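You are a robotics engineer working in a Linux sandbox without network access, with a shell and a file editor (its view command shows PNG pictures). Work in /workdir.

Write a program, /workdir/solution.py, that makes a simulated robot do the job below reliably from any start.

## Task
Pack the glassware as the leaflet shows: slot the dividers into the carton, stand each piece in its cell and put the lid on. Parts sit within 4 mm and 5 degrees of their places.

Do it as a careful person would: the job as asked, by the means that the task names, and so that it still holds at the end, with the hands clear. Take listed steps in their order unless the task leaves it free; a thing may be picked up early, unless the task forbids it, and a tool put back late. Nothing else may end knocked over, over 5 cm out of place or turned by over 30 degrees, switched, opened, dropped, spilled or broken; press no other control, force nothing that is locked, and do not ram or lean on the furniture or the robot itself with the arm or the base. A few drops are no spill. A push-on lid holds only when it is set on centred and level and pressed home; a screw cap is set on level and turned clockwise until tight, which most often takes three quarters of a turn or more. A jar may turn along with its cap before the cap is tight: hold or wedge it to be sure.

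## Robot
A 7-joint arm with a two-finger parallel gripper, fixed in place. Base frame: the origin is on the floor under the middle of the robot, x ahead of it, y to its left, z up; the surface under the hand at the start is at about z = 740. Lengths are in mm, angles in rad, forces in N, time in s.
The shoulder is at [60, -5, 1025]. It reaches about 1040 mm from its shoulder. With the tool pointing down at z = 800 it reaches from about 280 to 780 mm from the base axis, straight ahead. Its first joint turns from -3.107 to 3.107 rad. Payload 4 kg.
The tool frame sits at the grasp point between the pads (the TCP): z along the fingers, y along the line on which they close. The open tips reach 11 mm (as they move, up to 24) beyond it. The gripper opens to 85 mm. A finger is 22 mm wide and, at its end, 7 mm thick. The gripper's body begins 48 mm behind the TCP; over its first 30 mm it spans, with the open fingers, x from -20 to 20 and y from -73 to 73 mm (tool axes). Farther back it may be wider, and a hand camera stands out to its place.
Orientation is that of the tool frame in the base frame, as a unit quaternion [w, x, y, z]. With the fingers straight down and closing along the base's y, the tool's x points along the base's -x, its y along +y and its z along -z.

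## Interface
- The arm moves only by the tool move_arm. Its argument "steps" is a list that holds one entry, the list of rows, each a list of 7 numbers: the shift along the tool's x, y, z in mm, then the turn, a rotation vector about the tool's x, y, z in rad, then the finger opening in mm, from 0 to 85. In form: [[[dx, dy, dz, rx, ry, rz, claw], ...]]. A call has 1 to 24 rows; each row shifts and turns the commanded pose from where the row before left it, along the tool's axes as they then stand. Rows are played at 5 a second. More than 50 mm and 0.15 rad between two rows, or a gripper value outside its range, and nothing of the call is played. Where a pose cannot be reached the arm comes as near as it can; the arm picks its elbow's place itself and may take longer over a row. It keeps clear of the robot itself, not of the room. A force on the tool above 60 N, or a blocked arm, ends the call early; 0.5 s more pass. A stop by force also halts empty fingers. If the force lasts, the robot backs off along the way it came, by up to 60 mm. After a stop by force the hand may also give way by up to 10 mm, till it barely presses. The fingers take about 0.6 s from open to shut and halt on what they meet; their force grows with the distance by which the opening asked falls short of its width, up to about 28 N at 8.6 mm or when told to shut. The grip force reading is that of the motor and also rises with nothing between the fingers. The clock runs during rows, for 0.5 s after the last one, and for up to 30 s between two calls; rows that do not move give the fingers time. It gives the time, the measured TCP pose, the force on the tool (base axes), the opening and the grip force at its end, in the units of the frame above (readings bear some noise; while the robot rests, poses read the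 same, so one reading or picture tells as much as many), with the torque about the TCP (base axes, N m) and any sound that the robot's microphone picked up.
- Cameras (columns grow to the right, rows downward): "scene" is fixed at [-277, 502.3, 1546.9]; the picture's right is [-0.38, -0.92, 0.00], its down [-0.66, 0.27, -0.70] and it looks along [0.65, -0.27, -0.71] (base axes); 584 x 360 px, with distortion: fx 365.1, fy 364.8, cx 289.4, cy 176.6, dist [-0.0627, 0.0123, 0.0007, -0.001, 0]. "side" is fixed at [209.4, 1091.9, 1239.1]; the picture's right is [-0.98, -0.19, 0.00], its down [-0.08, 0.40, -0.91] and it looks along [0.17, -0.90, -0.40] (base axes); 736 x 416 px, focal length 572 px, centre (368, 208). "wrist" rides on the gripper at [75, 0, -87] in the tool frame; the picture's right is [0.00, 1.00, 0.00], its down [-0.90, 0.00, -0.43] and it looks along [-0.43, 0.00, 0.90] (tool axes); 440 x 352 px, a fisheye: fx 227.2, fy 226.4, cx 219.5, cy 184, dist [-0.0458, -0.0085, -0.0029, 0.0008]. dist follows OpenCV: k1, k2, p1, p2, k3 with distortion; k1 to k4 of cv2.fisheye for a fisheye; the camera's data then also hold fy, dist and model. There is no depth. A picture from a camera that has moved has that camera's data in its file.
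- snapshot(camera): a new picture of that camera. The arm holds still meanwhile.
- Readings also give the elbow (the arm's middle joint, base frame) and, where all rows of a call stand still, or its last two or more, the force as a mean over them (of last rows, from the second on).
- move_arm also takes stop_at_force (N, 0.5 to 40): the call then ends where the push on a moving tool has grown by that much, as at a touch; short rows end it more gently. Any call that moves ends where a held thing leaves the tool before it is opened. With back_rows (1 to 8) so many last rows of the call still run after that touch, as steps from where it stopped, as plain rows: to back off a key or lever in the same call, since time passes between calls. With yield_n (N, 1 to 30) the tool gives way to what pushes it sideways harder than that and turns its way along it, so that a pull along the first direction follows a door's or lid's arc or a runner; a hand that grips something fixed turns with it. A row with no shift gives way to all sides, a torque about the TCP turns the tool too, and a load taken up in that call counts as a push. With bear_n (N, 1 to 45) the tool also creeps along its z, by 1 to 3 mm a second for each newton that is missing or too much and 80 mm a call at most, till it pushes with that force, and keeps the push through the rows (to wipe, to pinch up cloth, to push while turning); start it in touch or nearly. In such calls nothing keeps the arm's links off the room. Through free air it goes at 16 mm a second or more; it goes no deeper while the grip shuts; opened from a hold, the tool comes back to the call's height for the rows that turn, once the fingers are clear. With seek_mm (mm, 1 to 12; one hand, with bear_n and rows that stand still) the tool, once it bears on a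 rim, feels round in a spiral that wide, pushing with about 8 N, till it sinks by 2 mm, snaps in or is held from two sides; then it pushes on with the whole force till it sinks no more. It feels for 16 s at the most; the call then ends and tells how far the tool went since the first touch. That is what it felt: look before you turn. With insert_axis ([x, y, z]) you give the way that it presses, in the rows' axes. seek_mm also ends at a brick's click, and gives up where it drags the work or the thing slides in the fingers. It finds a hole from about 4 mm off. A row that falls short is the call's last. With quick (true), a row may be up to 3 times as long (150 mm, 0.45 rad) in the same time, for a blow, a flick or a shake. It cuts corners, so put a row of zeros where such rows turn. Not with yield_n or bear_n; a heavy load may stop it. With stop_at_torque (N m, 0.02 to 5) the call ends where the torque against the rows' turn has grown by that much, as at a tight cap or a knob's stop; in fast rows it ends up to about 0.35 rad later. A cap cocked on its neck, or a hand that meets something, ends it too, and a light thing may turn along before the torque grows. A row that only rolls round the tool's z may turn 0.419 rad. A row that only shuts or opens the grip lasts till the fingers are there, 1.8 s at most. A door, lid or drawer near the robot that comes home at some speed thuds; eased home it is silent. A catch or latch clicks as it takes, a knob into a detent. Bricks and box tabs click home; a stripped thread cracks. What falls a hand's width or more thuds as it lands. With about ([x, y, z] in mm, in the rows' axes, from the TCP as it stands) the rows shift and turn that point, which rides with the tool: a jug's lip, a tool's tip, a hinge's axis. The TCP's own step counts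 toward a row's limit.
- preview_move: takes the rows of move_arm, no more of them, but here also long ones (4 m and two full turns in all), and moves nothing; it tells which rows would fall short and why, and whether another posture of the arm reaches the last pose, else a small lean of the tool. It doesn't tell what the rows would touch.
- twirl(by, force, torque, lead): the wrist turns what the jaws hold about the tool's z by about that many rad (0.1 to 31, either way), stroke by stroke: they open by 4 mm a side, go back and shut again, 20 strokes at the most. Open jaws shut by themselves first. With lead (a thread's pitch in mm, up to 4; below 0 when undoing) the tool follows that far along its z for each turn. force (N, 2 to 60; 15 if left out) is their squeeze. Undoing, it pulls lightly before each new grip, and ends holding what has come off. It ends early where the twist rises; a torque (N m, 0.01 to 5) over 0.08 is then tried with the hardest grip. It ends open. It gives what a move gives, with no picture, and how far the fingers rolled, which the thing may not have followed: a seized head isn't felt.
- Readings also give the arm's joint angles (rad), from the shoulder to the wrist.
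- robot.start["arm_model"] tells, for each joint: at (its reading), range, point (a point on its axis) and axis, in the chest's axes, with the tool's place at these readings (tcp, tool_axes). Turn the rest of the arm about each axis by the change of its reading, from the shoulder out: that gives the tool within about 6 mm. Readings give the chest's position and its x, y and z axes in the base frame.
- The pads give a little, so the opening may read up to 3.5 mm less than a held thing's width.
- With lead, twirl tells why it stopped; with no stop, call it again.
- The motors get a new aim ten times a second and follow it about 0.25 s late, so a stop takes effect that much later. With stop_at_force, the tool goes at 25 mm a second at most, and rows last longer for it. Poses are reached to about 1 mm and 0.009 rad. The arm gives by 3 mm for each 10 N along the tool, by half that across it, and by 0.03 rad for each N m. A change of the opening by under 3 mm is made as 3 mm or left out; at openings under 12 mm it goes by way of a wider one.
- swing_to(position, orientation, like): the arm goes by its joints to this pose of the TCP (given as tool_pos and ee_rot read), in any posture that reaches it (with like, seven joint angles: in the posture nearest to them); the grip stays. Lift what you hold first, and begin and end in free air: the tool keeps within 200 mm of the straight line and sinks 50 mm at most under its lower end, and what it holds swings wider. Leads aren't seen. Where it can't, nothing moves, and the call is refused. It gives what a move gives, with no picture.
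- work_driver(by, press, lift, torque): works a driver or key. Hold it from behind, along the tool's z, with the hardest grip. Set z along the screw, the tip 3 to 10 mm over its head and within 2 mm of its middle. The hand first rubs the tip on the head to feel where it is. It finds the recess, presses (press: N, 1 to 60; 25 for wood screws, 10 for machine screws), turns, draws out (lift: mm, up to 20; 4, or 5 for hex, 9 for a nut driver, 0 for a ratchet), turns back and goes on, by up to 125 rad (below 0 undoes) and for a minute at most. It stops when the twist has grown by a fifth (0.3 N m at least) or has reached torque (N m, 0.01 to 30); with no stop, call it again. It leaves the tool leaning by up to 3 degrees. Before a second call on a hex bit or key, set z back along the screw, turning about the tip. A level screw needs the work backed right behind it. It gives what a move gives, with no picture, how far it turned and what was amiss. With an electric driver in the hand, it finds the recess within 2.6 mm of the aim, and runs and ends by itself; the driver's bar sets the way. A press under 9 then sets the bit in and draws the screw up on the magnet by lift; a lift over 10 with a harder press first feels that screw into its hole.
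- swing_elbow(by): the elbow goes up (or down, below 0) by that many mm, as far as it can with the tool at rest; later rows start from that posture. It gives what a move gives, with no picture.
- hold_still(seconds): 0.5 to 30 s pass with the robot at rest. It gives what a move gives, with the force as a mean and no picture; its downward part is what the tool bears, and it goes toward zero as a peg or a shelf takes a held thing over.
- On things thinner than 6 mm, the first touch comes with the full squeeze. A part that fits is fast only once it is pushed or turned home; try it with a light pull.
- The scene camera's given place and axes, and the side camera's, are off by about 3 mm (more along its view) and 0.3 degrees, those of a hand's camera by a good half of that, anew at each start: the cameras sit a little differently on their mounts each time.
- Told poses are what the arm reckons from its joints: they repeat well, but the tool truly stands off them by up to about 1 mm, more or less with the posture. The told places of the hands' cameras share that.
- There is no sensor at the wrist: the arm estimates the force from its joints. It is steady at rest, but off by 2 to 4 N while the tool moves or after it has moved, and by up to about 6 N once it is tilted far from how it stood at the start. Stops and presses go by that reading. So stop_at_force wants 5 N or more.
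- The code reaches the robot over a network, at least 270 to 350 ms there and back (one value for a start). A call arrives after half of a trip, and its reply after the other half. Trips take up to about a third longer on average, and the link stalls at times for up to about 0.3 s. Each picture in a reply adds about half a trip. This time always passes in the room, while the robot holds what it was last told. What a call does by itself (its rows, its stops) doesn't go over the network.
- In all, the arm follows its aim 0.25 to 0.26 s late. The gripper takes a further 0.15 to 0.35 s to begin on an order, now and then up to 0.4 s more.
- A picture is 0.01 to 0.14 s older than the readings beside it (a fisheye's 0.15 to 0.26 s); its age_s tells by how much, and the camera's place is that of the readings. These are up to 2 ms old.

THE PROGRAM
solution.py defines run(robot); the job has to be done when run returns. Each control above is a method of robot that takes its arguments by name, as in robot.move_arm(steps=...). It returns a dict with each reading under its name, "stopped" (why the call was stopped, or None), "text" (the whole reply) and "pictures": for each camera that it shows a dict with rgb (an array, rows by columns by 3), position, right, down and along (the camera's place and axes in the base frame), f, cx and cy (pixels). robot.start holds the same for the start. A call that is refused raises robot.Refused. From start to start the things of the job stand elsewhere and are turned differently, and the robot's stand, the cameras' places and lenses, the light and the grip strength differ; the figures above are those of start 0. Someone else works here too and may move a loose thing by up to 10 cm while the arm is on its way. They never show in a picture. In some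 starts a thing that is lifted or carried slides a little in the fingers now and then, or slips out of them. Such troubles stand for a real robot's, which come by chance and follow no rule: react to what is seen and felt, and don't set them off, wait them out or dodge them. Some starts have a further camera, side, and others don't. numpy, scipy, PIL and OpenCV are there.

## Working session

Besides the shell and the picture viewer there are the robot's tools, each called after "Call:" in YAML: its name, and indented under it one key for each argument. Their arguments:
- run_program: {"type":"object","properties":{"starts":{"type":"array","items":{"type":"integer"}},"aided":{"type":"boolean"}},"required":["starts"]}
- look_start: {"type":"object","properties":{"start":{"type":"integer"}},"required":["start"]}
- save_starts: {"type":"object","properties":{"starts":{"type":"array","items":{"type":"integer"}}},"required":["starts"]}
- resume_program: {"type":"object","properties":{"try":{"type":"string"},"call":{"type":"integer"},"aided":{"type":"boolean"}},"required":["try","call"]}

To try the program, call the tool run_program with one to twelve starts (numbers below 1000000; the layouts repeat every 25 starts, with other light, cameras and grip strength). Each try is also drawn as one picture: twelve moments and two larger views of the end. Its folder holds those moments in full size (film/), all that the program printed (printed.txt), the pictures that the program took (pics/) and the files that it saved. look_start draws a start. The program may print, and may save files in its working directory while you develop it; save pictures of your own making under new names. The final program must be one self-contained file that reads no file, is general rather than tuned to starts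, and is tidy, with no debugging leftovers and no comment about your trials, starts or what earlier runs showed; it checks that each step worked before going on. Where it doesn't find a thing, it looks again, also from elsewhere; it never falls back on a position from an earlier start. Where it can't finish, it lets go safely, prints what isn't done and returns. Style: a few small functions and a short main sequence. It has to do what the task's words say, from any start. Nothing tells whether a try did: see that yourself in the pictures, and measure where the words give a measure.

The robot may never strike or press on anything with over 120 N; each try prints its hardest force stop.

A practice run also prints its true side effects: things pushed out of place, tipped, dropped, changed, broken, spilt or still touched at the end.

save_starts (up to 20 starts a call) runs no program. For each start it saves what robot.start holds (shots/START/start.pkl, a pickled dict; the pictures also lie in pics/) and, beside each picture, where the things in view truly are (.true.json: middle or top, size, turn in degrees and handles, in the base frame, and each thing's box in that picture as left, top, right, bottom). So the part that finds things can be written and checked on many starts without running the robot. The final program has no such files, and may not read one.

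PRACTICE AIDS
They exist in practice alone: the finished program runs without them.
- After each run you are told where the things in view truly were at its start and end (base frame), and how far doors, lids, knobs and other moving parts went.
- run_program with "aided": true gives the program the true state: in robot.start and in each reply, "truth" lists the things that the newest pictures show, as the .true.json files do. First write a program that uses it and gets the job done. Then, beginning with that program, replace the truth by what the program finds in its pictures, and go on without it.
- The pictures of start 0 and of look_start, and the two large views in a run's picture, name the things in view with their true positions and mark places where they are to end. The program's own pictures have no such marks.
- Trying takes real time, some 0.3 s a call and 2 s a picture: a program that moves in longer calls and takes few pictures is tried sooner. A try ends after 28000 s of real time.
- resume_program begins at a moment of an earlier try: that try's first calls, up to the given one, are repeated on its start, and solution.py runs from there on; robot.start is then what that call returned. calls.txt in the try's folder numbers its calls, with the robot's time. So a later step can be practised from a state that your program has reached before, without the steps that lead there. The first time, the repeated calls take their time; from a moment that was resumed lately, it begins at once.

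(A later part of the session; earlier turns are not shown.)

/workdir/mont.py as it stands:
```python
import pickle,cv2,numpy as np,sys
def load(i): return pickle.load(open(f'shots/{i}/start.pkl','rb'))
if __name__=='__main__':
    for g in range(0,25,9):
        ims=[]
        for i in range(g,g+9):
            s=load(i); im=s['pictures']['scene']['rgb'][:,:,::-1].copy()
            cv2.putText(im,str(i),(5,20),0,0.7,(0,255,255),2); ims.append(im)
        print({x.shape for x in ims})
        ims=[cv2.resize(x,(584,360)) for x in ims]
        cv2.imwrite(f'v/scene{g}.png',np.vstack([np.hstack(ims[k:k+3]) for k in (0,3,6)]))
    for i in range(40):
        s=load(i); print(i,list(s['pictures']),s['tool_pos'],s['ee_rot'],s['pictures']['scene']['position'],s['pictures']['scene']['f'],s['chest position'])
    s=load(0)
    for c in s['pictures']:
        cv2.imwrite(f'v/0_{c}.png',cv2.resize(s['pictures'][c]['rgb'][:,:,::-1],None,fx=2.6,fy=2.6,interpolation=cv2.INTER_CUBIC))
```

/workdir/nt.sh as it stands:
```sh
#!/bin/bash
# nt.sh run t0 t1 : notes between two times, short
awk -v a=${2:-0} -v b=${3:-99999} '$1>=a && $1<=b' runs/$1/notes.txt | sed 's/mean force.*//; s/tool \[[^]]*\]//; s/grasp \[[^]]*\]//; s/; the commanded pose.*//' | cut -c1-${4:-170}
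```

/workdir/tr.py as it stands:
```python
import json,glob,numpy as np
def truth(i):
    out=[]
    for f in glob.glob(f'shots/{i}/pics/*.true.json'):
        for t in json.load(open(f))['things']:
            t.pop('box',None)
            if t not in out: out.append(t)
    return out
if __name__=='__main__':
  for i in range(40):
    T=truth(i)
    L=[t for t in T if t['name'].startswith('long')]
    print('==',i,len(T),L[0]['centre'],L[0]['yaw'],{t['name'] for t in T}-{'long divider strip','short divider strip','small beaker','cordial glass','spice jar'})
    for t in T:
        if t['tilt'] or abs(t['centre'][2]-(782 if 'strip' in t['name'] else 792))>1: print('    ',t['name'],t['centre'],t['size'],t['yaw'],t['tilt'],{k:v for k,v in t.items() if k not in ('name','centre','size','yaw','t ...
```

Call:
run_program:
  starts: [2001,2006,2012,2002,2003,2005,2008,2013,2019,2022,2023,2015]

```text
start 2001: the program ran to its end; ended at 727 s after 365 calls; force stops 0; side effects: none; picture: runs/018_start2001/film.png
truly, at the start (base frame, mm): long divider strip middle [370.0, 330.0, 782.0], turned 0.0 degrees; long divider strip middle [370.0, 370.0, 782.0], turned 0.0 degrees; short divider strip middle [655.0, 320.0, 782.0], turned 0.0 degrees; short divider strip middle [655.0, 355.0, 782.0], turned 0.0 degrees; short divider strip middle [655.0, 390.0, 782.0], turned 0.0 degrees; small beaker middle [168.0, 310.0, 792.0], turned 118.0 degrees; small beaker middle [175.0, 425.0, 792.0], turned 0.0 degrees; small beaker middle [175.0, 505.0, 792.0], turned 0.0 degrees; small beaker middle [175.0, 585.0, 792.0], turned 0.0 degrees; cordial glass middle [-67.0, 594.0, 792.0], turned -159.0 degrees; cordial glass middle [95.0, 425.0, 792.0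], turned 0.0 degrees; cordial glass middle [95.0, 505.0, 792.0], turned 0.0 degrees; cordial glass middle [100.0, 611.0, 792.0], turned 27.0 degrees; spice jar middle [-32.0, 309.0, 792.0], turned -130.0 degrees; spice jar middle [15.0, 425.0, 792.0], turned 0.0 degrees; spice jar middle [15.0, 505.0, 792.0], turned 0.0 degrees
truly, at the end (base frame, mm): long divider strip middle [371.0, 493.0, 786.0], turned 0.0 degrees; long divider strip middle [371.0, 550.0, 786.0], turned 0.0 degrees; short divider strip middle [371.0, 521.0, 786.0], turned 90.0 degrees; short divider strip middle [315.0, 522.0, 786.0], turned 90.0 degrees; short divider strip middle [429.0, 522.0, 786.0], turned 90.0 degrees; small beaker middle [458.0, 465.0, 796.0], turned -30.0 degrees; small beaker middle [458.0, 579.0, 796.0], turned -30.0 degrees; small beaker middle [286.0, 580.0, 796.0], turned -18.0 degrees; cordial glass middle [343.0, 464.0, 796.0], turned 144.0 degrees; cordial glass middle [343.0, 579.0, 796.0], turned 0.0 degrees; cordial glass middle [400.0, 579.0, 796.0], turned 0.0 degrees; cordial glass middle [400.0, 464.0, 796.0], turned -48.0 degrees; spice jar middle [285.0, 520.0, 796.0], turned 110.0 degrees; spice jar middle [342.0, 520.0, 796.0], turned -90.0 degrees; spice jar middle [399.0, 522.0, 796.0], turned -90.0 degrees; spice jar middle [456.0, 521.0, 796.0], turned 16.0 degrees
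577 beaker 2 the beaker is not where it was seen
The glassware is packed and the lid is on.

start 2006: the program ran to its end; ended at 866 s after 422 calls; force stops 0; side effects: none; picture: runs/018_start2006/film.png
truly, at the start (base frame, mm): long divider strip middle [495.0, 113.0, 782.0], turned -45.0 degrees; long divider strip middle [523.0, 141.0, 782.0], turned -45.0 degrees; short divider strip middle [689.0, -95.0, 782.0], turned -45.0 degrees; short divider strip middle [714.0, -71.0, 782.0], turned -45.0 degrees; short divider strip middle [739.0, -46.0, 782.0], turned -45.0 degrees; small beaker middle [348.0, 240.0, 792.0], turned -103.0 degrees; small beaker middle [424.0, 318.0, 792.0], turned -45.0 degrees; small beaker middle [481.0, 375.0, 792.0], turned -45.0 degrees; small beaker middle [548.0, 397.0, 792.0], turned -133.0 degrees; cordial glass middle [226.0, 351.0, 792.0], turned -34.0 degrees; cordial glass middle [368.0, 375.0, 792.0], turned -45.0 degrees; cordial glass middle [446.0, 457.0, 792.0], turned -145.0 degrees; cordial glass middle [579.0, 566.0, 762.0], turned -47.0 degrees; spice jar middle [194.0, 534.0, 762.0], turned 48.0 degrees; spice jar middle [311.0, 431.0, 792.0], turned -45.0 degrees; spice jar middle [345.0, 489.0, 792.0], turned -170.0 degrees
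truly, at the end (base frame, mm): long divider strip middle [609.0, 229.0, 786.0], turned -45.0 degrees; long divider strip middle [650.0, 269.0, 786.0], turned -45.0 degrees; short divider strip middle [630.0, 249.0, 786.0], turned 45.0 degrees; short divider strip middle [589.0, 289.0, 786.0], turned 45.0 degrees; short divider strip middle [670.0, 208.0, 786.0], turned 45.0 degrees; small beaker middle [529.0, 269.0, 796.0], turned -148.0 degrees; small beaker middle [610.0, 349.0, 796.0], turned -90.0 degrees; small beaker middle [651.0, 148.0, 796.0], turned -90.0 degrees; small beaker middle [731.0, 229.0, 796.0], turned -118.0 degrees; cordial glass middle [650.0, 309.0, 796.0], turned -94.0 degrees; cordial glass middle [609.0, 189.0, 796.0], turned -135.0 degrees; cordial glass middle [690.0, 269.0, 796.0], turned 170.0 degrees; cordial glass middle [569.0, 229.0, 796.0], turned -46.0 degrees; spice jar middle [569.0, 310.0, 796.0], turned 81.0 degrees; spice jar middle [649.0, 229.0, 796.0], turned -135.0 degrees; spice jar middle [608.0, 269.0, 796.0], turned 130.0 degrees
The glassware is packed and the lid is on.

start 2012: the program ran to its end; ended at 942 s after 467 calls; force stops 0; side effects: none; picture: runs/018_start2012/film.png
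truly, at the start (base frame, mm): long divider strip middle [320.0, 330.0, 782.0], turned 0.0 degrees; long divider strip middle [320.0, 370.0, 782.0], turned 0.0 degrees; short divider strip middle [605.0, 320.0, 782.0], turned 0.0 degrees; short divider strip middle [605.0, 355.0, 782.0], turned 0.0 degrees; short divider strip middle [605.0, 390.0, 782.0], turned 0.0 degrees; small beaker middle [125.0, 345.0, 792.0], turned 0.0 degrees; small beaker middle [125.0, 425.0, 792.0], turned 0.0 degrees; small beaker middle [125.0, 505.0, 792.0], turned 0.0 degrees; small beaker middle [125.0, 575.0, 792.0], turned -143.0 degrees; cordial glass middle [-200.0, 588.0, 762.0], turned -96.0 degrees; cordial glass middle [45.0, 425.0, 792.0], turned 0.0 degrees; cordial glass middle [-58.0, 578.0, 792.0], turned -32.0 degrees; cordial glass middle [52.0, 570.0, 792.0], turned -162.0 degrees; spice jar middle [-116.0, 437.0, 792.0], turned -148.0 degrees; spice jar middle [-35.0, 425.0, 792.0], turned 0.0 degrees; spice jar middle [16.0, 499.0, 792.0], turned -75.0 degrees
truly, at the end (base frame, mm): long divider strip middle [321.0, 491.0, 786.0], turned 0.0 degrees; long divider strip middle [321.0, 548.0, 786.0], turned 0.0 degrees; short divider strip middle [321.0, 520.0, 786.0], turned 90.0 degrees; short divider strip middle [264.0, 519.0, 786.0], turned 90.0 degrees; short divider strip middle [378.0, 519.0, 786.0], turned 90.0 degrees; small beaker middle [236.0, 463.0, 796.0], turned -30.0 degrees; small beaker middle [235.0, 578.0, 796.0], turned -30.0 degrees; small beaker middle [406.0, 577.0, 796.0], turned -45.0 degrees; small beaker middle [407.0, 464.0, 796.0], turned 173.0 degrees; cordial glass middle [292.0, 462.0, 796.0], turned -117.0 degrees;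 cordial glass middle [350.0, 463.0, 796.0], turned -90.0 degrees; cordial glass middle [292.0, 576.0, 796.0], turned -89.0 degrees; cordial glass middle [349.0, 576.0, 796.0], turned -178.0 degrees; spice jar middle [291.0, 519.0, 796.0], turned 153.0 degrees; spice jar middle [348.0, 519.0, 796.0], turned -90.0 degrees; spice jar middle [404.0, 518.0, 796.0], turned -140.0 degrees
265 jar 1 the jar is not where it was seen
378 jar 4 the jar is not where it was seen
519 glass 1 the arm was stopped on its way
607 glass 3 the arm was stopped on its way
The glassware is packed and the lid is on.

start 2002: the program ran to its end; ended at 762 s after 391 calls; force stops 0; side effects: none; picture: runs/018_start2002/film.png
truly, at the start (base frame, mm): long divider strip middle [495.0, 184.0, 782.0], turned -45.0 degrees; long divider strip middle [523.0, 212.0, 782.0], turned -45.0 degrees; short divider strip middle [689.0, -25.0, 782.0], turned -45.0 degrees; short divider strip middle [714.0, 0.0, 782.0], turned -45.0 degrees; short divider strip middle [739.0, 25.0, 782.0], turned -45.0 degrees; small beaker middle [362.0, 298.0, 792.0], turned 80.0 degrees; small beaker middle [412.0, 393.0, 792.0], turned 121.0 degrees; small beaker middle [481.0, 445.0, 792.0], turned -45.0 degrees; small beaker middle [552.0, 495.0, 792.0], turned -99.0 degrees; cordial glass middle [243.0, 450.0, 792.0], turned 137.0 degrees; cordial glass middle [368.0, 445.0, 792.0], turned -45.0 degrees; cordial glass middle [429.0, 485.0, 792.0], turned -152.0 degrees; cordial glass middle [512.0, 583.0, 792.0], turned 48.0 degrees; spice jar middle [226.0, 530.0, 792.0], turned -104.0 degrees; spice jar middle [311.0, 502.0, 792.0], turned -45.0 degrees; spice jar middle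 [342.0, 588.0, 792.0], turned -5.0 degrees
truly, at the end (base frame, mm): long divider strip middle [610.0, 299.0, 786.0], turned -45.0 degrees; long divider strip middle [650.0, 340.0, 786.0], turned -45.0 degrees; short divider strip middle [630.0, 320.0, 786.0], turned 45.0 degrees; short divider strip middle [590.0, 360.0, 786.0], turned 45.0 degrees; short divider strip middle [671.0, 280.0, 786.0], turned 45.0 degrees; small beaker middle [530.0, 340.0, 796.0], turned 45.0 degrees; small beaker middle [610.0, 420.0, 796.0], turned 76.0 degrees; small beaker middle [650.0, 219.0, 796.0], turned -90.0 degrees; small beaker middle [731.0, 300.0, 796.0], turned -145.0 degrees; cordial glass middle [569.0, 299.0, 796.0], turned 62.0 degrees; cordial glass middle [649.0, 380.0, 796.0], turned -135.0 degrees; cordial glass middle [689.0, 340.0, 796.0], turned -158.0 degrees; cordial glass middle [609.0, 260.0, 796.0], turned 3.0 degrees; spice jar middle [568.0, 381.0, 796.0], turned -179.0 degrees; spice jar middle [649.0, 299.0, 796.0], turned -45.0 degrees; spice jar middle [609.0, 339.0, 796.0], turned -66.0 degrees
303 jar 1 the arm was stopped on its way
676 beaker 4 the arm was stopped on its way
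The glassware is packed and the lid is on.

start 2003: the program ran to its end; ended at 742 s after 315 calls; force stops 0; side effects: none; picture: runs/018_start2003/film.png
truly, at the start (base frame, mm): long divider strip middle [530.0, 78.0, 782.0], turned -45.0 degrees; long divider strip middle [559.0, 106.0, 782.0], turned -45.0 degrees; short divider strip middle [725.0, -131.0, 782.0], turned -45.0 degrees; short divider strip middle [750.0, -106.0, 782.0], turned -45.0 degrees; short divider strip middle [774.0, -81.0, 782.0], turned -45.0 degrees; small beaker middle [425.0, 220.0, 792.0], turned 63.0 degrees; small beaker middle [460.0, 283.0, 792.0], turned -45.0 degrees; small beaker middle [507.0, 343.0, 792.0], turned -91.0 degrees; small beaker middle [573.0, 396.0, 792.0], turned -45.0 degrees; cordial glass middle [233.0, 344.0, 792.0], turned -103.0 degrees; cordial glass middle [403.0, 339.0, 792.0], turned -45.0 degrees; cordial glass middle [344.0, 407.0, 792.0], turned -136.0 degrees; cordial glass middle [516.0, 453.0, 792.0], turned -45.0 degrees; spice jar middle [239.0, 503.0, 762.0], turned -132.0 degrees; spice jar middle [594.0, 553.0, 762.0], turned 135.0 degrees; spice jar middle [448.0, 429.0, 792.0], turned -158.0 degrees
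truly, at the end (base frame, mm): long divider strip middle [645.0, 191.0, 786.0], turned -45.0 degrees; long divider strip middle [686.0, 232.0, 786.0], turned -45.0 degrees; short divider strip middle [666.0, 211.0, 786.0], turned 45.0 degrees; short divider strip middle [626.0, 252.0, 786.0], turned 45.0 degrees; short divider strip middle [706.0, 171.0, 786.0], turned 45.0 degrees; small beaker middle [425.0, 220.0, 792.0], turned 63.0 degrees; small beaker middle [460.0, 283.0, 792.0], turned -45.0 degrees; small beaker middle [507.0, 343.0, 792.0], turned -91.0 degrees; small beaker middle [573.0, 396.0, 792.0], turned -45.0 degrees; cordial glass middle [233.0, 344.0, 792.0], turned -103.0 degrees; cordial glass middle [403.0, 339.0, 792.0], turned -45.0 degrees; cordial glass middle [344.0, 407.0, 792.0], turned -136.0 degrees; cordial glass middle [516.0, 453.0, 792.0], turned -45.0 degrees; spice jar middle [251.0, 494.0, 762.0], turned -132.0 degrees; spice jar middle [543.0, 87.0, 776.0], turned 45.0 degrees; spice jar middle [725.0, 152.0, 796.0], turned 157.0 degrees
60 divider 1 the arm was stopped on its way
360 jar 3 the jar is not where it was seen
474 jar 3 the jar does not go down
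540 jar 3 the jar does not go down
606 jar 3 the jar does not go down
673 jar 3 the jar does not go down
740 jar 3 the jar does not go down
Stopped because the jar does not go down. Not done: jar 3, jar 4, glass 1, glass 2, glass 3, glass 4, beaker 1, beaker 2, beaker 3, beaker 4, checking the cells, the lid

start 2005: the program ran to its end; ended at 790 s after 383 calls; force stops 0; side effects: cells jar0 broken; picture: runs/018_start2005/film.png
truly, at the start (base frame, mm): long divider strip middle [460.0, 148.0, 782.0], turned -45.0 degrees; long divider strip middle [488.0, 177.0, 782.0], turned -45.0 degrees; short divider strip middle [654.0, -60.0, 782.0], turned -45.0 degrees; short divider strip middle [679.0, -35.0, 782.0], turned -45.0 degrees; short divider strip middle [704.0, -11.0, 782.0], turned -45.0 degrees; small beaker middle [332.0, 297.0, 792.0], turned -45.0 degrees; small beaker middle [389.0, 354.0, 792.0], turned -45.0 degrees; small beaker middle [473.0, 402.0, 792.0], turned -47.0 degrees; small beaker middle [502.0, 467.0, 792.0], turned -45.0 degrees; cordial glass middle [287.0, 346.0, 792.0], turned -59.0 degrees; cordial glass middle [332.0, 410.0, 792.0], turned -45.0 degrees; cordial glass middle [390.0, 485.0, 792.0], turned -15.0 degrees; cordial glass middle [445.0, 523.0, 792.0], turned -45.0 degrees; spice jar middle [155.0, 424.0, 792.0], turned 136.0 degrees; spice jar middle [289.0, 469.0, 792.0], turned -157.0 degrees; spice jar middle [332.0, 523.0, 792.0], turned -45.0 degrees
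truly, at the end (base frame, mm): long divider strip middle [573.0, 264.0, 786.0], turned -45.0 degrees; long divider strip middle [614.0, 304.0, 786.0], turned -45.0 degrees; short divider strip middle [594.0, 284.0, 786.0], turned 45.0 degrees; short divider strip middle [553.0, 325.0, 786.0], turned 45.0 degrees; short divider strip middle [633.0, 244.0, 786.0], turned 45.0 degrees; small beaker middle [332.0, 297.0, 792.0], turned -45.0 degrees; small beaker middle [389.0, 354.0, 792.0], turned -45.0 degrees; small beaker middle [473.0, 402.0, 792.0], turned -47.0 degrees; small beaker middle [502.0, 467.0, 792.0], turned -45.0 degrees; cordial glass middle [287.0, 346.0, 792.0], turned -59.0 degrees; cordial glass middle [332.0, 410.0, 792.0], turned -45.0 degrees; cordial glass middle [390.0, 485.0, 792.0], turned -15.0 degrees; cordial glass middle [445.0, 523.0, 792.0], turned -45.0 degrees; spice jar middle [-11615.0, -90.0, -60030.0], turned 123.0 degrees; spice jar middle [612.0, 264.0, 796.0], turned 112.0 degrees; spice jar middle [653.0, 223.0, 796.0], turned -63.0 degrees
123 divider 3 the arm was stopped on its way
211 divider 5 the way to the divider is blocked
441 jar 4 the arm was stopped on its way
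511 jar 4 no further jar is to be seen
580 jar 4 no further jar is to be seen
648 jar 4 no further jar is to be seen
718 jar 4 no further jar is to be seen
788 jar 4 no further jar is to be seen
Stopped because no further jar is to be seen. Not done: jar 4, glass 1, glass 2, glass 3, glass 4, beaker 1, beaker 2, beaker 3, beaker 4, checking the cells, the lid

start 2008: the program ran to its end; ended at 1122 s after 522 calls; force stops 0; side effects: none; picture: runs/018_start2008/film.png
truly, at the start (base frame, mm): long divider strip middle [460.0, 148.0, 782.0], turned -45.0 degrees; long divider strip middle [488.0, 177.0, 782.0], turned -45.0 degrees; short divider strip middle [654.0, -60.0, 782.0], turned -45.0 degrees; short divider strip middle [679.0, -35.0, 782.0], turned -45.0 degrees; short divider strip middle [704.0, -11.0, 782.0], turned -45.0 degrees; small beaker middle [303.0, 267.0, 792.0], turned -32.0 degrees; small beaker middle [380.0, 336.0, 792.0], turned 54.0 degrees; small beaker middle [445.0, 410.0, 792.0], turned -45.0 degrees; small beaker middle [502.0, 467.0, 792.0], turned -45.0 degrees; cordial glass middle [224.0, 380.0, 792.0], turned 35.0 degrees; cordial glass middle [332.0, 410.0, 792.0], turned -45.0 degrees; cordial glass middle [389.0, 467.0, 792.0], turned -45.0 degrees; cordial glass middle [519.0, 646.0, 762.0], turned -45.0 degrees; spice jar middle [361.0, 671.0, 792.0], turned -64.0 degrees; spice jar middle [250.0, 492.0, 792.0], turned 92.0 degrees; spice jar middle [332.0, 523.0, 792.0], turned -45.0 degrees
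truly, at the end (base frame, mm): long divider strip middle [574.0, 264.0, 786.0], turned -45.0 degrees; long divider strip middle [614.0, 305.0, 786.0], turned -45.0 degrees; short divider strip middle [594.0, 284.0, 786.0], turned 45.0 degrees; short divider strip middle [554.0, 325.0, 786.0], turned 45.0 degrees; short divider strip middle [634.0, 244.0, 786.0], turned 45.0 degrees; small beaker middle [493.0, 305.0, 796.0], turned -77.0 degrees; small beaker middle [574.0, 385.0, 796.0], turned 12.0 degrees; small beaker middle [694.0, 264.0, 796.0], turned -90.0 degrees; small beaker middle [614.0, 184.0, 796.0], turned -90.0 degrees; cordial glass middle [614.0, 345.0, 796.0], turned -25.0 degrees; cordial glass middle [573.0, 223.0, 796.0], turned -105.0 degrees; cordial glass middle [655.0, 304.0, 796.0], turned -135.0 degrees; cordial glass middle [533.0, 264.0, 796.0], turned 96.0 degrees; spice jar middle [532.0, 344.0, 796.0], turned -84.0 degrees; spice jar middle [613.0, 264.0, 796.0], turned 17.0 degrees; spice jar middle [653.0, 224.0, 796.0], turned -138.0 degrees
314 jar 1 the arm was stopped on its way
404 jar 3 the arm was stopped on its way
509 jar 3 the jar is not where it was seen
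The glassware is packed and the lid is on.

start 2013: the program ran to its end; ended at 604 s after 287 calls; force stops 0; side effects: none; picture: runs/018_start2013/film.png
truly, at the start (base frame, mm): long divider strip middle [530.0, 7.0, 782.0], turned -45.0 degrees; long divider strip middle [559.0, 35.0, 782.0], turned -45.0 degrees; short divider strip middle [725.0, -202.0, 782.0], turned -45.0 degrees; short divider strip middle [750.0, -177.0, 782.0], turned -45.0 degrees; short divider strip middle [774.0, -152.0, 782.0], turned -45.0 degrees; small beaker middle [420.0, 134.0, 792.0], turned -133.0 degrees; small beaker middle [473.0, 200.0, 792.0], turned -153.0 degrees; small beaker middle [516.0, 269.0, 792.0], turned -45.0 degrees; small beaker middle [573.0, 325.0, 792.0], turned -45.0 degrees; cordial glass middle [231.0, 311.0, 792.0], turned -167.0 degrees; cordial glass middle [411.0, 255.0, 792.0], turned 59.0 degrees; cordial glass middle [460.0, 325.0, 792.0], turned -45.0 degrees; cordial glass middle [539.0, 385.0, 792.0], turned -150.0 degrees; spice jar middle [314.0, 508.0, 762.0], turned -133.0 degrees; spice jar middle [346.0, 325.0, 792.0], turned -45.0 degrees; spice jar middle [411.0, 361.0, 792.0], turned 140.0 degrees
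truly, at the end (base frame, mm): long divider strip middle [644.0, 122.0, 786.0], turned -45.0 degrees; long divider strip middle [685.0, 163.0, 786.0], turned -45.0 degrees; short divider strip middle [665.0, 142.0, 786.0], turned 45.0 degrees; short divider strip middle [624.0, 183.0, 786.0], turned 45.0 degrees; short divider strip middle [705.0, 102.0, 786.0], turned 45.0 degrees; small beaker middle [420.0, 134.0, 792.0], turned -133.0 degrees; small beaker middle [473.0, 200.0, 792.0], turned -153.0 degrees; small beaker middle [516.0, 269.0, 792.0], turned -45.0 degrees; small beaker middle [573.0, 325.0, 792.0], turned -45.0 degrees; cordial glass middle [231.0, 311.0, 792.0], turned -167.0 degrees; cordial glass middle [411.0, 255.0, 792.0], turned 59.0 degrees; cordial glass middle [460.0, 325.0, 792.0], turned -45.0 degrees; cordial glass middle [539.0, 385.0, 792.0], turned -150.0 degrees; spice jar middle [643.0, 163.0, 796.0], turned 97.0 degrees; spice jar middle [724.0, 82.0, 796.0], turned -90.0 degrees; spice jar middle [684.0, 122.0, 796.0], turned 155.0 degrees
464 jar 4 the jar is not where it was seen
482 jar 4 the jar is not where it was seen
499 jar 4 the jar is not where it was seen
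566 jar 4 the jar is not where it was seen
584 jar 4 the jar is not where it was seen
601 jar 4 the jar is not where it was seen
Stopped because the jar is not where it was seen. Not done: jar 4, glass 1, glass 2, glass 3, glass 4, beaker 1, beaker 2, beaker 3, beaker 4, checking the cells, the lid

start 2019: the program ran to its end; ended at 816 s after 402 calls; force stops 0; side effects: none; picture: runs/018_start2019/film.png
truly, at the start (base frame, mm): long divider strip middle [424.0, 113.0, 782.0], turned -45.0 degrees; long divider strip middle [453.0, 141.0, 782.0], turned -45.0 degrees; short divider strip middle [619.0, -95.0, 782.0], turned -45.0 degrees; short divider strip middle [643.0, -71.0, 782.0], turned -45.0 degrees; short divider strip middle [668.0, -46.0, 782.0], turned -45.0 degrees; small beaker middle [274.0, 249.0, 792.0], turned 113.0 degrees; small beaker middle [354.0, 318.0, 792.0], turned -45.0 degrees; small beaker middle [410.0, 375.0, 792.0], turned -45.0 degrees; small beaker middle [481.0, 403.0, 792.0], turned -138.0 degrees; cordial glass middle [104.0, 524.0, 762.0], turned 40.0 degrees; cordial glass middle [297.0, 375.0, 792.0], turned -45.0 degrees; cordial glass middle [343.0, 428.0, 792.0], turned -5.0 degrees; cordial glass middle [430.0, 665.0, 762.0], turned 134.0 degrees; spice jar middle [163.0, 363.0, 792.0], turned 37.0 degrees; spice jar middle [228.0, 435.0, 792.0], turned -176.0 degrees; spice jar middle [297.0, 488.0, 792.0], turned -45.0 degrees
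truly, at the end (base frame, mm): long divider strip middle [538.0, 228.0, 786.0], turned -45.0 degrees; long divider strip middle [578.0, 269.0, 786.0], turned -45.0 degrees; short divider strip middle [559.0, 249.0, 786.0], turned 45.0 degrees; short divider strip middle [518.0, 289.0, 786.0], turned 45.0 degrees; short divider strip middle [599.0, 209.0, 786.0], turned 45.0 degrees; small beaker middle [458.0, 269.0, 796.0], turned 68.0 degrees; small beaker middle [539.0, 349.0, 796.0], turned -90.0 degrees; small beaker middle [579.0, 148.0, 796.0], turned -90.0 degrees; small beaker middle [659.0, 229.0, 796.0], turned -123.0 degrees; cordial glass middle [498.0, 229.0, 796.0], turned -39.0 degrees; cordial glass middle [537.0, 188.0, 796.0], turned -135.0 degrees; cordial glass middle [619.0, 269.0, 796.0], turned -95.0 degrees; cordial glass middle [579.0, 310.0, 796.0], turned -142.0 degrees; spice jar middle [498.0, 309.0, 796.0], turned -42.0 degrees; spice jar middle [537.0, 269.0, 796.0], turned 109.0 degrees; spice jar middle [619.0, 189.0, 796.0], turned -135.0 degrees
The glassware is packed and the lid is on.

start 2022: the program ran to its end; ended at 802 s after 398 calls; force stops 0; side effects: none; picture: runs/018_start2022/film.png
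truly, at the start (base frame, mm): long divider strip middle [460.0, 148.0, 782.0], turned -45.0 degrees; long divider strip middle [488.0, 177.0, 782.0], turned -45.0 degrees; short divider strip middle [654.0, -60.0, 782.0], turned -45.0 degrees; short divider strip middle [679.0, -35.0, 782.0], turned -45.0 degrees; short divider strip middle [704.0, -11.0, 782.0], turned -45.0 degrees; small beaker middle [311.0, 260.0, 792.0], turned -160.0 degrees; small beaker middle [403.0, 325.0, 792.0], turned 53.0 degrees; small beaker middle [458.0, 395.0, 792.0], turned 65.0 degrees; small beaker middle [502.0, 467.0, 792.0], turned -45.0 degrees; cordial glass middle [179.0, 395.0, 792.0], turned -168.0 degrees; cordial glass middle [332.0, 410.0, 792.0], turned -45.0 degrees; cordial glass middle [424.0, 494.0, 792.0], turned 38.0 degrees; cordial glass middle [475.0, 695.0, 761.0], turned 126.0 degrees; spice jar middle [165.0, 579.0, 762.0], turned -137.0 degrees; spice jar middle [276.0, 467.0, 792.0], turned -45.0 degrees; spice jar middle [332.0, 523.0, 792.0], turned -45.0 degrees
truly, at the end (base frame, mm): long divider strip middle [574.0, 264.0, 786.0], turned -45.0 degrees; long divider strip middle [614.0, 304.0, 786.0], turned -45.0 degrees; short divider strip middle [594.0, 284.0, 786.0], turned 45.0 degrees; short divider strip middle [554.0, 325.0, 786.0], turned 45.0 degrees; short divider strip middle [634.0, 244.0, 786.0], turned 45.0 degrees; small beaker middle [493.0, 304.0, 796.0], turned 155.0 degrees; small beaker middle [614.0, 184.0, 796.0], turned 38.0 degrees; small beaker middle [694.0, 264.0, 796.0], turned 20.0 degrees; small beaker middle [575.0, 385.0, 796.0], turned -90.0 degrees; cordial glass middle [615.0, 344.0, 796.0], turned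 117.0 degrees; cordial glass middle [573.0, 223.0, 796.0], turned -105.0 degrees; cordial glass middle [655.0, 304.0, 796.0], turned 8.0 degrees; cordial glass middle [534.0, 264.0, 796.0], turned 117.0 degrees; spice jar middle [534.0, 346.0, 796.0], turned -135.0 degrees; spice jar middle [573.0, 305.0, 796.0], turned -135.0 degrees; spice jar middle [654.0, 224.0, 796.0], turned -105.0 degrees
The glassware is packed and the lid is on.

start 2023: the program ran to its end; ended at 918 s after 443 calls; force stops 0; side effects: none; picture: runs/018_start2023/film.png
truly, at the start (base frame, mm): long divider strip middle [530.0, 78.0, 782.0], turned -45.0 degrees; long divider strip middle [559.0, 106.0, 782.0], turned -45.0 degrees; short divider strip middle [725.0, -131.0, 782.0], turned -45.0 degrees; short divider strip middle [750.0, -106.0, 782.0], turned -45.0 degrees; short divider strip middle [774.0, -81.0, 782.0], turned -45.0 degrees; small beaker middle [419.0, 197.0, 792.0], turned 13.0 degrees; small beaker middle [460.0, 283.0, 792.0], turned -45.0 degrees; small beaker middle [516.0, 339.0, 792.0], turned -45.0 degrees; small beaker middle [573.0, 396.0, 792.0], turned -45.0 degrees; cordial glass middle [276.0, 557.0, 761.0], turned -144.0 degrees; cordial glass middle [344.0, 387.0, 792.0], turned -10.0 degrees; cordial glass middle [442.0, 391.0, 792.0], turned -40.0 degrees; cordial glass middle [591.0, 568.0, 762.0], turned 135.0 degrees; spice jar middle [340.0, 615.0, 762.0], turned 46.0 degrees; spice jar middle [506.0, 443.0, 792.0], turned -152.0 degrees; spice jar middle [403.0, 453.0, 792.0], turned -45.0 degrees
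truly, at the end (base frame, mm): long divider strip middle [644.0, 193.0, 786.0], turned -45.0 degrees; long divider strip middle [685.0, 234.0, 786.0], turned -45.0 degrees; short divider strip middle [665.0, 214.0, 786.0], turned 45.0 degrees; short divider strip middle [624.0, 254.0, 786.0], turned 45.0 degrees; short divider strip middle [705.0, 173.0, 786.0], turned 45.0 degrees; small beaker middle [645.0, 314.0, 796.0], turned -15.0 degrees; small beaker middle [686.0, 113.0, 796.0], turned -75.0 degrees; small beaker middle [766.0, 193.0, 796.0], turned -76.0 degrees; small beaker middle [564.0, 233.0, 796.0], turned -70.0 degrees; cordial glass middle [604.0, 192.0, 796.0], turned 102.0 degrees; cordial glass middle [645.0, 153.0, 796.0], turned -74.0 degrees; cordial glass middle [724.0, 233.0, 796.0], turned -100.0 degrees; cordial glass middle [686.0, 273.0, 796.0], turned -135.0 degrees; spice jar middle [604.0, 273.0, 796.0], turned -48.0 degrees; spice jar middle [724.0, 152.0, 796.0], turned -152.0 degrees; spice jar middle [683.0, 193.0, 796.0], turned -135.0 degrees
484 glass 2 the arm was stopped on its way
767 beaker 2 the beaker is not where it was seen
The glassware is packed and the lid is on.

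start 2015: the program ran to its end; ended at 282 s after 161 calls; force stops 0; side effects: none; picture: runs/018_start2015/film.png
truly, at the start (base frame, mm): long divider strip middle [330.0, -170.0, 782.0], turned -90.0 degrees; long divider strip middle [370.0, -170.0, 782.0], turned -90.0 degrees; short divider strip middle [320.0, -455.0, 782.0], turned -90.0 degrees; short divider strip middle [355.0, -455.0, 782.0], turned -90.0 degrees; short divider strip middle [390.0, -455.0, 782.0], turned -90.0 degrees; small beaker middle [345.0, 25.0, 792.0], turned -90.0 degrees; small beaker middle [431.0, 2.0, 792.0], turned -128.0 degrees; small beaker middle [512.0, 34.0, 792.0], turned 121.0 degrees; small beaker middle [603.0, 36.0, 792.0], turned 171.0 degrees; cordial glass middle [387.0, 336.0, 762.0], turned 177.0 degrees; cordial glass middle [425.0, 105.0, 792.0], turned -90.0 degrees; cordial glass middle [505.0, 105.0, 792.0], turned -90.0 degrees; cordial glass middle [585.0, 105.0, 792.0], turned -90.0 degrees; spice jar middle [452.0, 252.0, 792.0], turned 82.0 degrees; spice jar middle [425.0, 185.0, 792.0], turned -90.0 degrees; spice jar middle [534.0, 199.0, 792.0], turned 53.0 degrees
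truly, at the end (base frame, mm): long divider strip middle [490.0, -168.0, 786.0], turned -90.0 degrees; long divider strip middle [545.0, -163.0, 811.0], turned -89.0 degrees; short divider strip middle [337.0, -451.0, 790.0], turned -90.0 degrees; short divider strip middle [356.0, -455.0, 782.0], turned -90.0 degrees; short divider strip middle [390.0, -455.0, 782.0], turned -90.0 degrees; small beaker middle [345.0, 25.0, 792.0], turned -90.0 degrees; small beaker middle [431.0, 2.0, 792.0], turned -128.0 degrees; small beaker middle [512.0, 34.0, 792.0], turned 121.0 degrees; small beaker middle [603.0, 36.0, 792.0], turned 171.0 degrees; cordial glass middle [387.0, 336.0, 762.0], turned 177.0 degrees; cordial glass middle [425.0, 105.0, 792.0], turned -90.0 degrees; cordial glass middle [505.0, 105.0, 792.0], turned -90.0 degrees; cordial glass middle [585.0, 105.0, 792.0], turned -90.0 degrees; spice jar middle [452.0, 252.0, 792.0], turned 82.0 degrees; spice jar middle [425.0, 185.0, 792.0], turned -90.0 degrees; spice jar middle [534.0, 199.0, 792.0], turned 53.0 degrees
58 divider 1 the arm was stopped on its way
72 divider 1 the arm was stopped on its way
182 divider 3 the divider does not go down
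246 divider 3 the divider does not go down
267 divider 3 the divider is not in its rack
271 divider 3 the divider is not in its rack
275 divider 3 the divider is not in its rack
280 divider 3 the divider is not in its rack
Stopped because the divider is not in its rack. Not done: divider 3, divider 4, divider 5, finding the pieces, jar 1, jar 2, jar 3, jar 4, glass 1, glass 2, glass 3, glass 4, beaker 1, beaker 2, beaker 3, beaker 4, checking the cells, the lid
```

```bash
cd /workdir && ./nt.sh 018_start2015 40 190 140; python3 dv.py 018_start2015 "[8,9,12,13,14,15,16,17,18,19,20,21]" 4 .8
```

```text
45 v5 == divider 1 F [-1.0, -1.1, -0.9] w 85.0
49 v6 rack 1.00 [0.4 -150.2 810.0 | 0 0 -0] F [-0.5, -0.6, 0.0] w 85.0
58 v7 SHORT [-16.9 -0.1 45.4 | -0 -0 0] stopped in row 5: the held thing left the tool
58 v8 TROUBLE the arm was stopped on its way F [-0.6, -1.7, -2.5] w 0.0 stopped in row 5: the held thing left the tool
64 v9 rack 1.00 [0.3 -149.8 810.0 | 0 0 5] F [-1.0, -1.5, 0.0] w 85.0
72 v10 SHORT [-14.2 0.6 37.4 | 3 -2 0] stopped in row 5: the held thing left the tool
72 v11 TROUBLE the arm was stopped on its way F [0.2, -0.5, -3.5] w 0.0 stopped in row 5: the held thing left the tool
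78 v12 rack 0.90 [6.2 -151.6 810.0 | 0 0 3] F [-0.8, -0.3, 0.3] w 85.0
91 v14   carton 0.87 [0.4 -0.2 -0.0 | 0 0 1] F [-1.1, 0.1, 0.3] w 2.7
91 v14 hover 0.77 [1.0 -0.0 0.0 | 0 -0 4] F [-1.1, 0.1, 0.3] w 2.7
101 v14 SHORT [4.8 0.2 -11.3 | -3 -3 -2] stopped in row 11: the force on the tool changed by as much as was asked
101 v14 down 12.23 F [-1.6, -0.4, 3.2] w 3.1 stopped in row 11: the force on the tool changed by as much as was asked
104 v15 seated 0.88 [0.0 28.1 814.0 | 0 0 1] F [0.6, 0.0, -3.8] w 16.8
104 v15 == divider 2 F [0.6, 0.0, -3.8] w 16.8
109 v16 rack 0.96 [0.3 -190.0 810.0 | 0 0 -0] F [0.1, 0.0, -0.8] w 85.0
122 v18   carton 0.83 [-0.6 0.0 -0.1 | 0 0 2] F [-0.3, 0.7, 0.0] w 2.7
122 v18 hover 0.77 [-0.4 0.0 -0.0 | 0 0 -0] F [-0.3, 0.7, 0.0] w 2.7
132 v18 down 1.35 F [0.2, -0.3, 1.6] w 2.7
135 v19 seated 0.92 [-0.0 -28.3 814.0 | 0 0 -2] F [-0.1, 0.3, -0.9] w 16.8
135 v19 == divider 3 F [-0.1, 0.3, -0.9] w 16.8
140 v20 rack 1.00 [284.1 -201.0 810.0 | 0 0 -2] F [-0.4, -0.6, -0.5] w 84.6
154 v22   carton 0.73 [-0.4 0.7 0.7 | 0 0 -1] F [-1.4, 0.3, 0.0] w 2.7
154 v22 hover 1.00 [-0.0 -0.0 0.0 | 0 0 0] F [-1.4, 0.3, 0.0] w 2.7
162 v22 SHORT [1.7 -0.1 -4.2 | -1 3 -2] stopped in row 2: the force on the tool changed by as much as was asked
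162 v22 down 4.57 F [-0.5, -1.6, 0.2] w 2.7 stopped in row 2: the force on the tool changed by as much as was asked
163 v23   carton 0.78 [0.2 -0.1 -0.2 | 0 0 -2] F [-0.4, -0.8, -2.1] w 2.7
163 v23 hover 1.00 [-0.0 0.0 0.0 | 0 -0 -0] F [-0.4, -0.8, -2.1] w 2.7
171 v23 SHORT [1.2 -0.1 -4.1 | -1 -3 3] stopped in row 2: the force on the tool changed by as much as was asked
171 v23 down 4.30 F [-1.2, -1.1, -0.6] w 2.7 stopped in row 2: the force on the tool changed by as much as was asked
172 v24   carton 0.80 [0.0 0.1 -0.1 | 0 0 -3] F [-1.3, 0.9, -2.2] w 2.7
172 v24 hover 1.00 [-0.1 0.0 0.0 | -0 -0 -0] F [-1.3, 0.9, -2.2] w 2.7
182 v24 SHORT [13.0 0.3 -37.2 | -2 3 -2] stopped in row 4: the force on the tool changed by as much as was asked
182 v24 down 39.39 F [-0.9, -0.8, 1.0] w 2.7 stopped in row 4: the force on the tool changed by as much as was asked
182 v25 TROUBLE the divider does not go down F [-0.9, -0.8, 1.0] w 2.7 stopped in row 4: the force on the tool changed by as much as was ask
```

View /workdir/v/a.png

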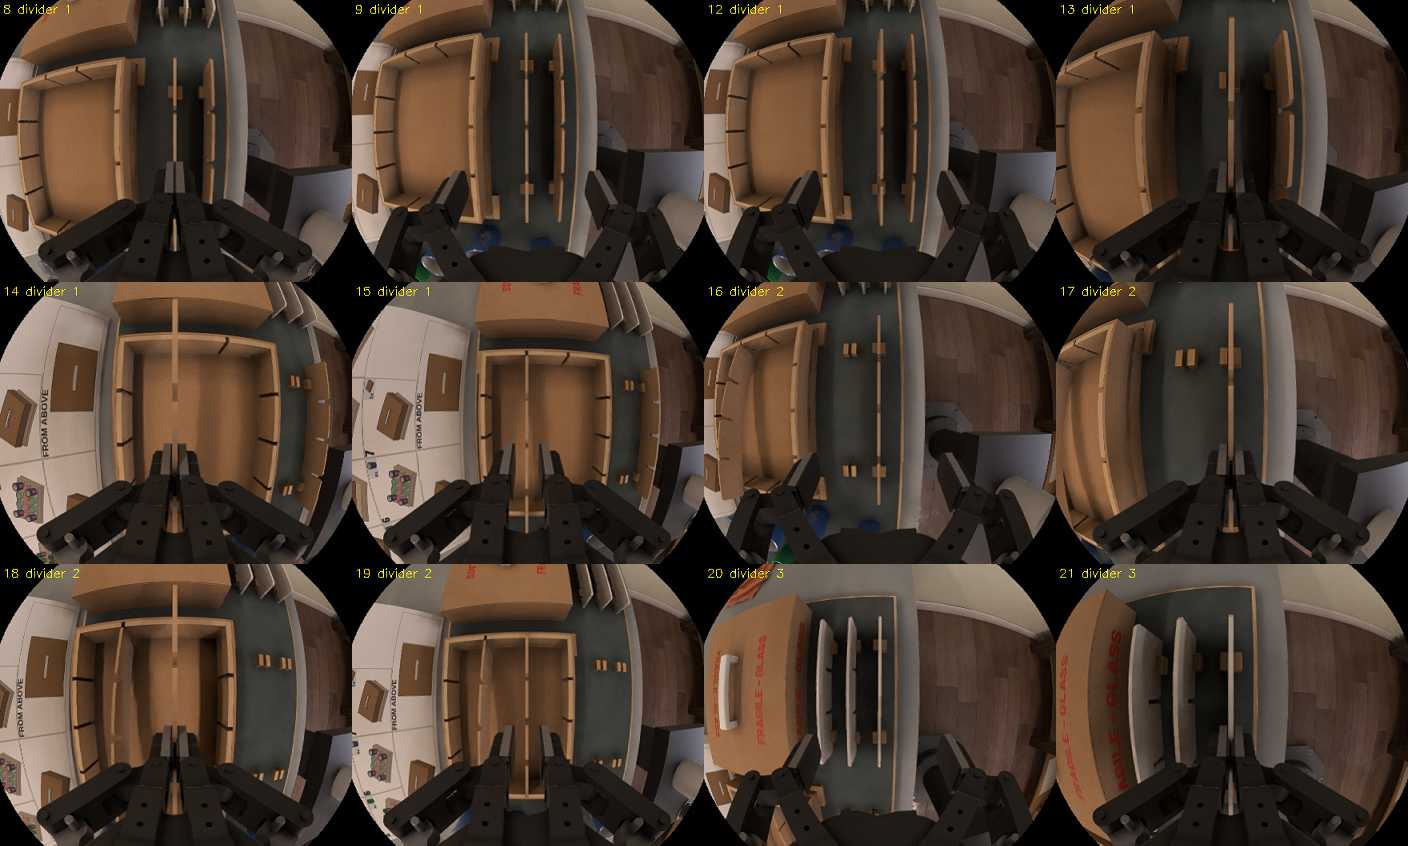

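```bash
cd /workdir && ./nt.sh 018_start2005 110 130 140;  ./nt.sh 018_start2005 195 225 140; ./nt.sh 018_start2005 415 445 240; echo; ./nt.sh 018_start2003 335 545 240 | sed 's/[bg](-[0-9]*,-*[0-9]*)[0-9.]* //g'; echo;  ./nt.sh 018_start2013 365 505 240 | sed 's/[bg](-[0-9]*,-*[0-9]*)[0-9.]* //g'
```

```text
110 v13 seated 0.96 [-0.0 -28.6 814.0 | 0 0 -1] F [-2.1, -1.4, 2.5] w 16.8
110 v13 == divider 3 F [-2.1, -1.4, 2.5] w 16.8
114 v14 rack 1.00 [286.2 -198.7 810.0 | 0 0 -3] F [-1.8, -0.9, 2.6] w 84.8
123 v15 SHORT [-18.0 -0.2 47.3 | 3 -0 -3] stopped in row 5: the held thing left the tool
123 v16 TROUBLE the arm was stopped on its way F [-1.1, 0.2, 2.4] w 0.0 stopped in row 5: the held thing left the tool
129 v17 rack 1.00 [285.0 -199.6 810.0 | 0 0 -2] F [-1.9, -0.2, 2.0] w 85.2
200 v25 lid 0.98 [291.5 5.3 822.2 | -16 10 -3141] F [-3.0, -0.8, 1.5] w 84.8 
207 v26 rack 1.00 [285.8 -129.5 810.0 | 0 0 -3] F [-2.7, -1.5, 3.2] w 84.8
211 v26 SHORT [10.8 -1.0 -30.2 | 8 -3 -1] stopped in row 4: the force on the tool changed by as much as was asked
211 v27 TROUBLE the way to the divider is blocked F [-1.4, -0.3, 2.7] w 14.0 stopped in row 4: the force on the tool changed by as much as w
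219 v28 lid 1.00 [276.6 -16.3 822.1 | -13 27 -3140] F [-2.5, -1.7, 2.8] w 85.2 
416 v49   filled 0.70 [-1.4 -0.5 -0.1 | -1 -0 -0] F [-2.3, -2.1, 1.5] w 58.0
416 v49 == jar 4 F [-2.3, -2.1, 1.5] w 58.0
422 v50 field b(-193,-95)1.00 g(-260,-171)1.00 b(-193,-175)1.00 g(-273,-94)0.83 g(-274,64)0.97 b(-194,64)1.00 b(-169,-1)1.00 g(-286,0)0.92 j(-408,-210)0.95  F [-2.2, -1.6, 2.7] w 85.2 
428 v51 near 0.95 [0.2 -0.2 -0.4 | -0 -1 -0] room 59.63 in [-0.0 0.0 42.1 | 2492 1912 0] F [-2.0, -0.4, 3.7] w 62.4
436 v51 SHORT [-0.3 -0.4 0.5 | -5 1 -4] stopped in row 6: the held thing left the tool
441 v52 field b(-193,-95)1.00 g(-260,-171)1.00 b(-193,-175)1.00 g(-273,-94)0.83 g(-274,64)0.97 b(-194,64)1.00 b(-169,-1)1.00 g(-286,0)0.92  F [-0.6, -0.9, 1.6] w 85.2 
441 v53 TROUBLE the arm was stopped on its way F [-0.6, -0.9, 1.6] w 85.2 
445 v54 field g(-274,64)0.97 b(-194,64)1.00 b(-169,-1)1.00 g(-286,0)0.92 b(-193,-95)1.00 b(-193,-175)1.00 g(-260,-172)0.97 g(-273,-94)0.86  F [-1.1, -1.6, 2.4] w 85.2

337 v41 down 2.34 [0.398, 1.016, 0.274, 0.888, -0.241, 1.265, -0.173] F [1.2, 0.2, 1.0] w 43.7
340 v42   filled 0.60 [-0.5 0.3 0.1 | -0 0 0] F [1.1, -1.2, 0.7] w 57.6
340 v42 == jar 3 F [1.1, -1.2, 0.7] w 57.6
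345 v43 field j_(-292,192)0.50 [-202.0 182.0 742.7 | 0 0 -80] F [1.8, -0.4, 0.3] w 85.2 
353 v44 near 0.42 [1.2 -0.3 -0.4 | 7 -1 -0] room 7.88 in [-8.8 -0.0 -3.7 | -1736 -0 -2618] F [2.3, 0.5, 1.6] w 62.4
360 v45 field j_(-292,191)0.55 [-198.0 182.0 742.7 | 0 0 -80] F [1.7, -0.5, 0.4] w 85.2 
360 v46 TROUBLE the jar is not where it was seen F [1.7, -0.5, 0.4] w 85.2 
364 v47 field j_(-292,192)0.47 [-202.0 178.0 742.7 | 0 0 -40] F [1.2, -0.5, 0.6] w 85.2
371 v48 near 0.47 [1.4 -0.5 0.2 | -13 -1 -0] room 7.81 in [-8.8 -0.0 -3.7 | -1736 -0 -2618] F [1.8, 0.3, 0.1] w 62.4
394 v48 down 1.31 [0.621, 0.726, 0.314, 1.92, 0.408, 0.396, -1.545] F [1.0, -1.9, -1.8] w 43.7
406 v49 field  F [-0.8, 0.0, -0.3] w 85.2 
410 v50 field  F [1.0, -0.8, 0.2] w 85.2
414 v51 field j_(-506,-95)0.47  F [-0.8, -1.5, -0.2] w 85.2
417 v52 field j_(-507,-95)0.49  F [-0.9, -1.7, -0.1] w 85.2
426 v53 near 0.55 [0.2 -2.1 -1.7 | -47 -8 0] room 7.58 in [-8.8 -0.0 9.7 | -2618 -0 -1736] F [1.7, -1.3, 0.1] w 62.4
447 v53 SHORT [3.9 0.2 -1.0 | 5 4 -5] stopped in row 24: the force on the tool changed by as much as was asked
447 v53 down 43.77 [-0.518, 1.189, -0.367, 1.251, -0.602, 1.48, 2.391] F [0.0, 0.9, 2.7] w 43.7 stopped in row 24: the force on the tool changed by as much as was asked
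474 v54 field j_(-507,-95)0.49 j_(0,-175)0.52  F [-0.4, 0.1, -0.3] w 85.2 
474 v55 TROUBLE the jar does not go down F [-0.4, 0.1, -0.3] w 85.2 
478 v56 field j_(-507,-95)0.49  F [-0.2, -0.7, -1.7] w 85.2
483 v57 field j_(-506,-91)0.49  F [0.2, -0.7, 0.7] w 85.2
491 v58 near 0.54 [0.4 -0.7 -1.5 | -35 -8 0] room 7.66 in [-8.8 -0.0 9.7 | -2618 -0 -1736] F [1.4, 0.0, -1.5] w 62.4
512 v58 SHORT [8.9 0.9 -3.3 | -4 -2 -1] stopped in row 24: the force on the tool changed by as much as was asked
512 v58 down 49.29 [-0.522, 1.175, -0.37, 1.262, -0.606, 1.475, 2.386] F [1.4, 0.7, 1.5] w 43.2 stopped in row 24: the force on the tool changed by as much as was asked
540 v59 field j_(-506,-91)0.49 j_(0,-175)0.54  F [0.1, 0.1, 0.4] w 85.2 
540 v60 TROUBLE the jar does not go down F [0.1, 0.1, 0.4] w 85.2 
544 v61 field j_(-506,-91)0.49  F [0.5, -0.7, -0.1] w 85.2

386 v44 down 0.99 [-0.744, 1.225, -0.405, 1.401, -0.627, 1.285, 2.457] F [-2.8, 1.7, 1.0] w 43.6
400 v45 field j(1,-175)0.84  F [-0.6, 2.4, -1.6] w 85.1 
405 v46 near 0.97 [0.6 -0.0 -0.1 | 1 0 -0] room 35.58 in [0.0 0.0 42.1 | 3142 0 0] F [-0.1, 1.9, 0.0] w 62.4
422 v46 down 0.65 [0.269, 0.89, -0.002, 1.148, -0.002, 1.105, -0.267] F [-0.1, 1.3, 1.7] w 43.6
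425 v47   filled 0.85 [-1.5 -0.5 0.4 | -0 0 0] F [-1.3, 0.6, -1.8] w 57.8
425 v47 == jar 4 F [-1.3, 0.6, -1.8] w 57.8
431 v48 field  F [0.5, 2.0, -0.2] w 85.1 
435 v49 field  F [0.7, 1.0, 1.4] w 85.1
441 v50 field  F [-1.4, 0.6, 1.4] w 85.1
444 v51 field j_(-382,177)0.41 [-158.0 138.0 741.3 | 0 0 120] F [-1.7, 1.2, -0.7] w 85.1
448 v52 field j_(-381,176)0.43  F [0.5, 0.1, -1.0] w 85.1
457 v53 near 0.42 [1.6 1.3 0.2 | -2 0 0] room 7.92 in [-9.4 -0.0 -1.9 | -1989 -0 -2432] F [-1.1, 0.2, 0.7] w 62.4
464 v54 field j_(-382,177)0.41  F [-1.0, 2.7, -1.3] w 85.1 
464 v55 TROUBLE the jar is not where it was seen F [-1.0, 2.7, -1.3] w 85.1 
467 v56 field j_(-382,177)0.43 [-154.0 142.0 741.3 | 0 0 80] F [-1.0, 1.5, -0.6] w 85.1
475 v57 near 0.40 [1.6 0.1 -0.2 | -2 0 0] room 7.80 in [-9.4 -0.0 -1.9 | -1989 -0 -2432] F [0.6, 1.3, -0.2] w 62.4
482 v58 field j_(-382,176)0.44 [-150.0 142.0 741.3 | 0 0 80] F [-0.5, -0.6, -2.4] w 85.1 
482 v59 TROUBLE the jar is not where it was seen F [-0.5, -0.6, -2.4] w 85.1 
485 v60 field j_(-382,177)0.43 [-154.0 142.0 741.3 | 0 0 80] F [-0.6, -0.6, -3.0] w 85.1
493 v61 near 0.37 [1.9 0.4 -0.2 | 15 0 0] room 7.89 in [-9.4 0.0 -1.9 | 1989 -0 2432] F [0.8, -0.2, -1.9] w 62.4
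499 v62 field [-154.0 142.0 741.3 | 0 0 80] F [-0.1, 0.3, -0.7] w 85.1 
499 v63 TROUBLE the jar is not where it was seen F [-0.1, 0.3, -0.7] w 85.1 
```

```bash
cd /workdir && for r in runs/01[78]_*; do awk -v r=$r '$3=="=="{tag=$4" "$5} /left the tool/ && $3=="SHORT"{print r, $1, tag, $4,$5,$6,$14,$15}' $r/notes.txt; done
```

```text
runs/017_start1014 296 jar 1 [0.0 0.2 25.0 5: the
runs/017_start1014 327 jar 1 [0.0 -0.2 0.2 5: the
runs/018_start2002 296 jar 1 [-0.4 -0.1 0.0 5: the
runs/018_start2002 670 beaker 4 [-0.6 -0.2 24.6 5: the
runs/018_start2003 60 divider 1 [-17.3 0.6 45.5 5: the
runs/018_start2005 123 divider 3 [-18.0 -0.2 47.3 5: the
runs/018_start2005 436 jar 4 [-0.3 -0.4 0.5 6: the
runs/018_start2008 308 jar 1 [0.4 0.5 3.6 6: the
runs/018_start2008 397 jar 3 [-2.3 0.5 14.2 5: the
runs/018_start2012 514 glass 1 [-0.1 0.3 -0.2 10: the
runs/018_start2012 602 glass 3 [0.6 0.3 12.0 6: the
runs/018_start2015 58 divider 1 [-16.9 -0.1 45.4 5: the
runs/018_start2015 72 divider 1 [-14.2 0.6 37.4 5: the
runs/018_start2023 478 glass 2 [0.1 -0.3 13.3 6: the
```

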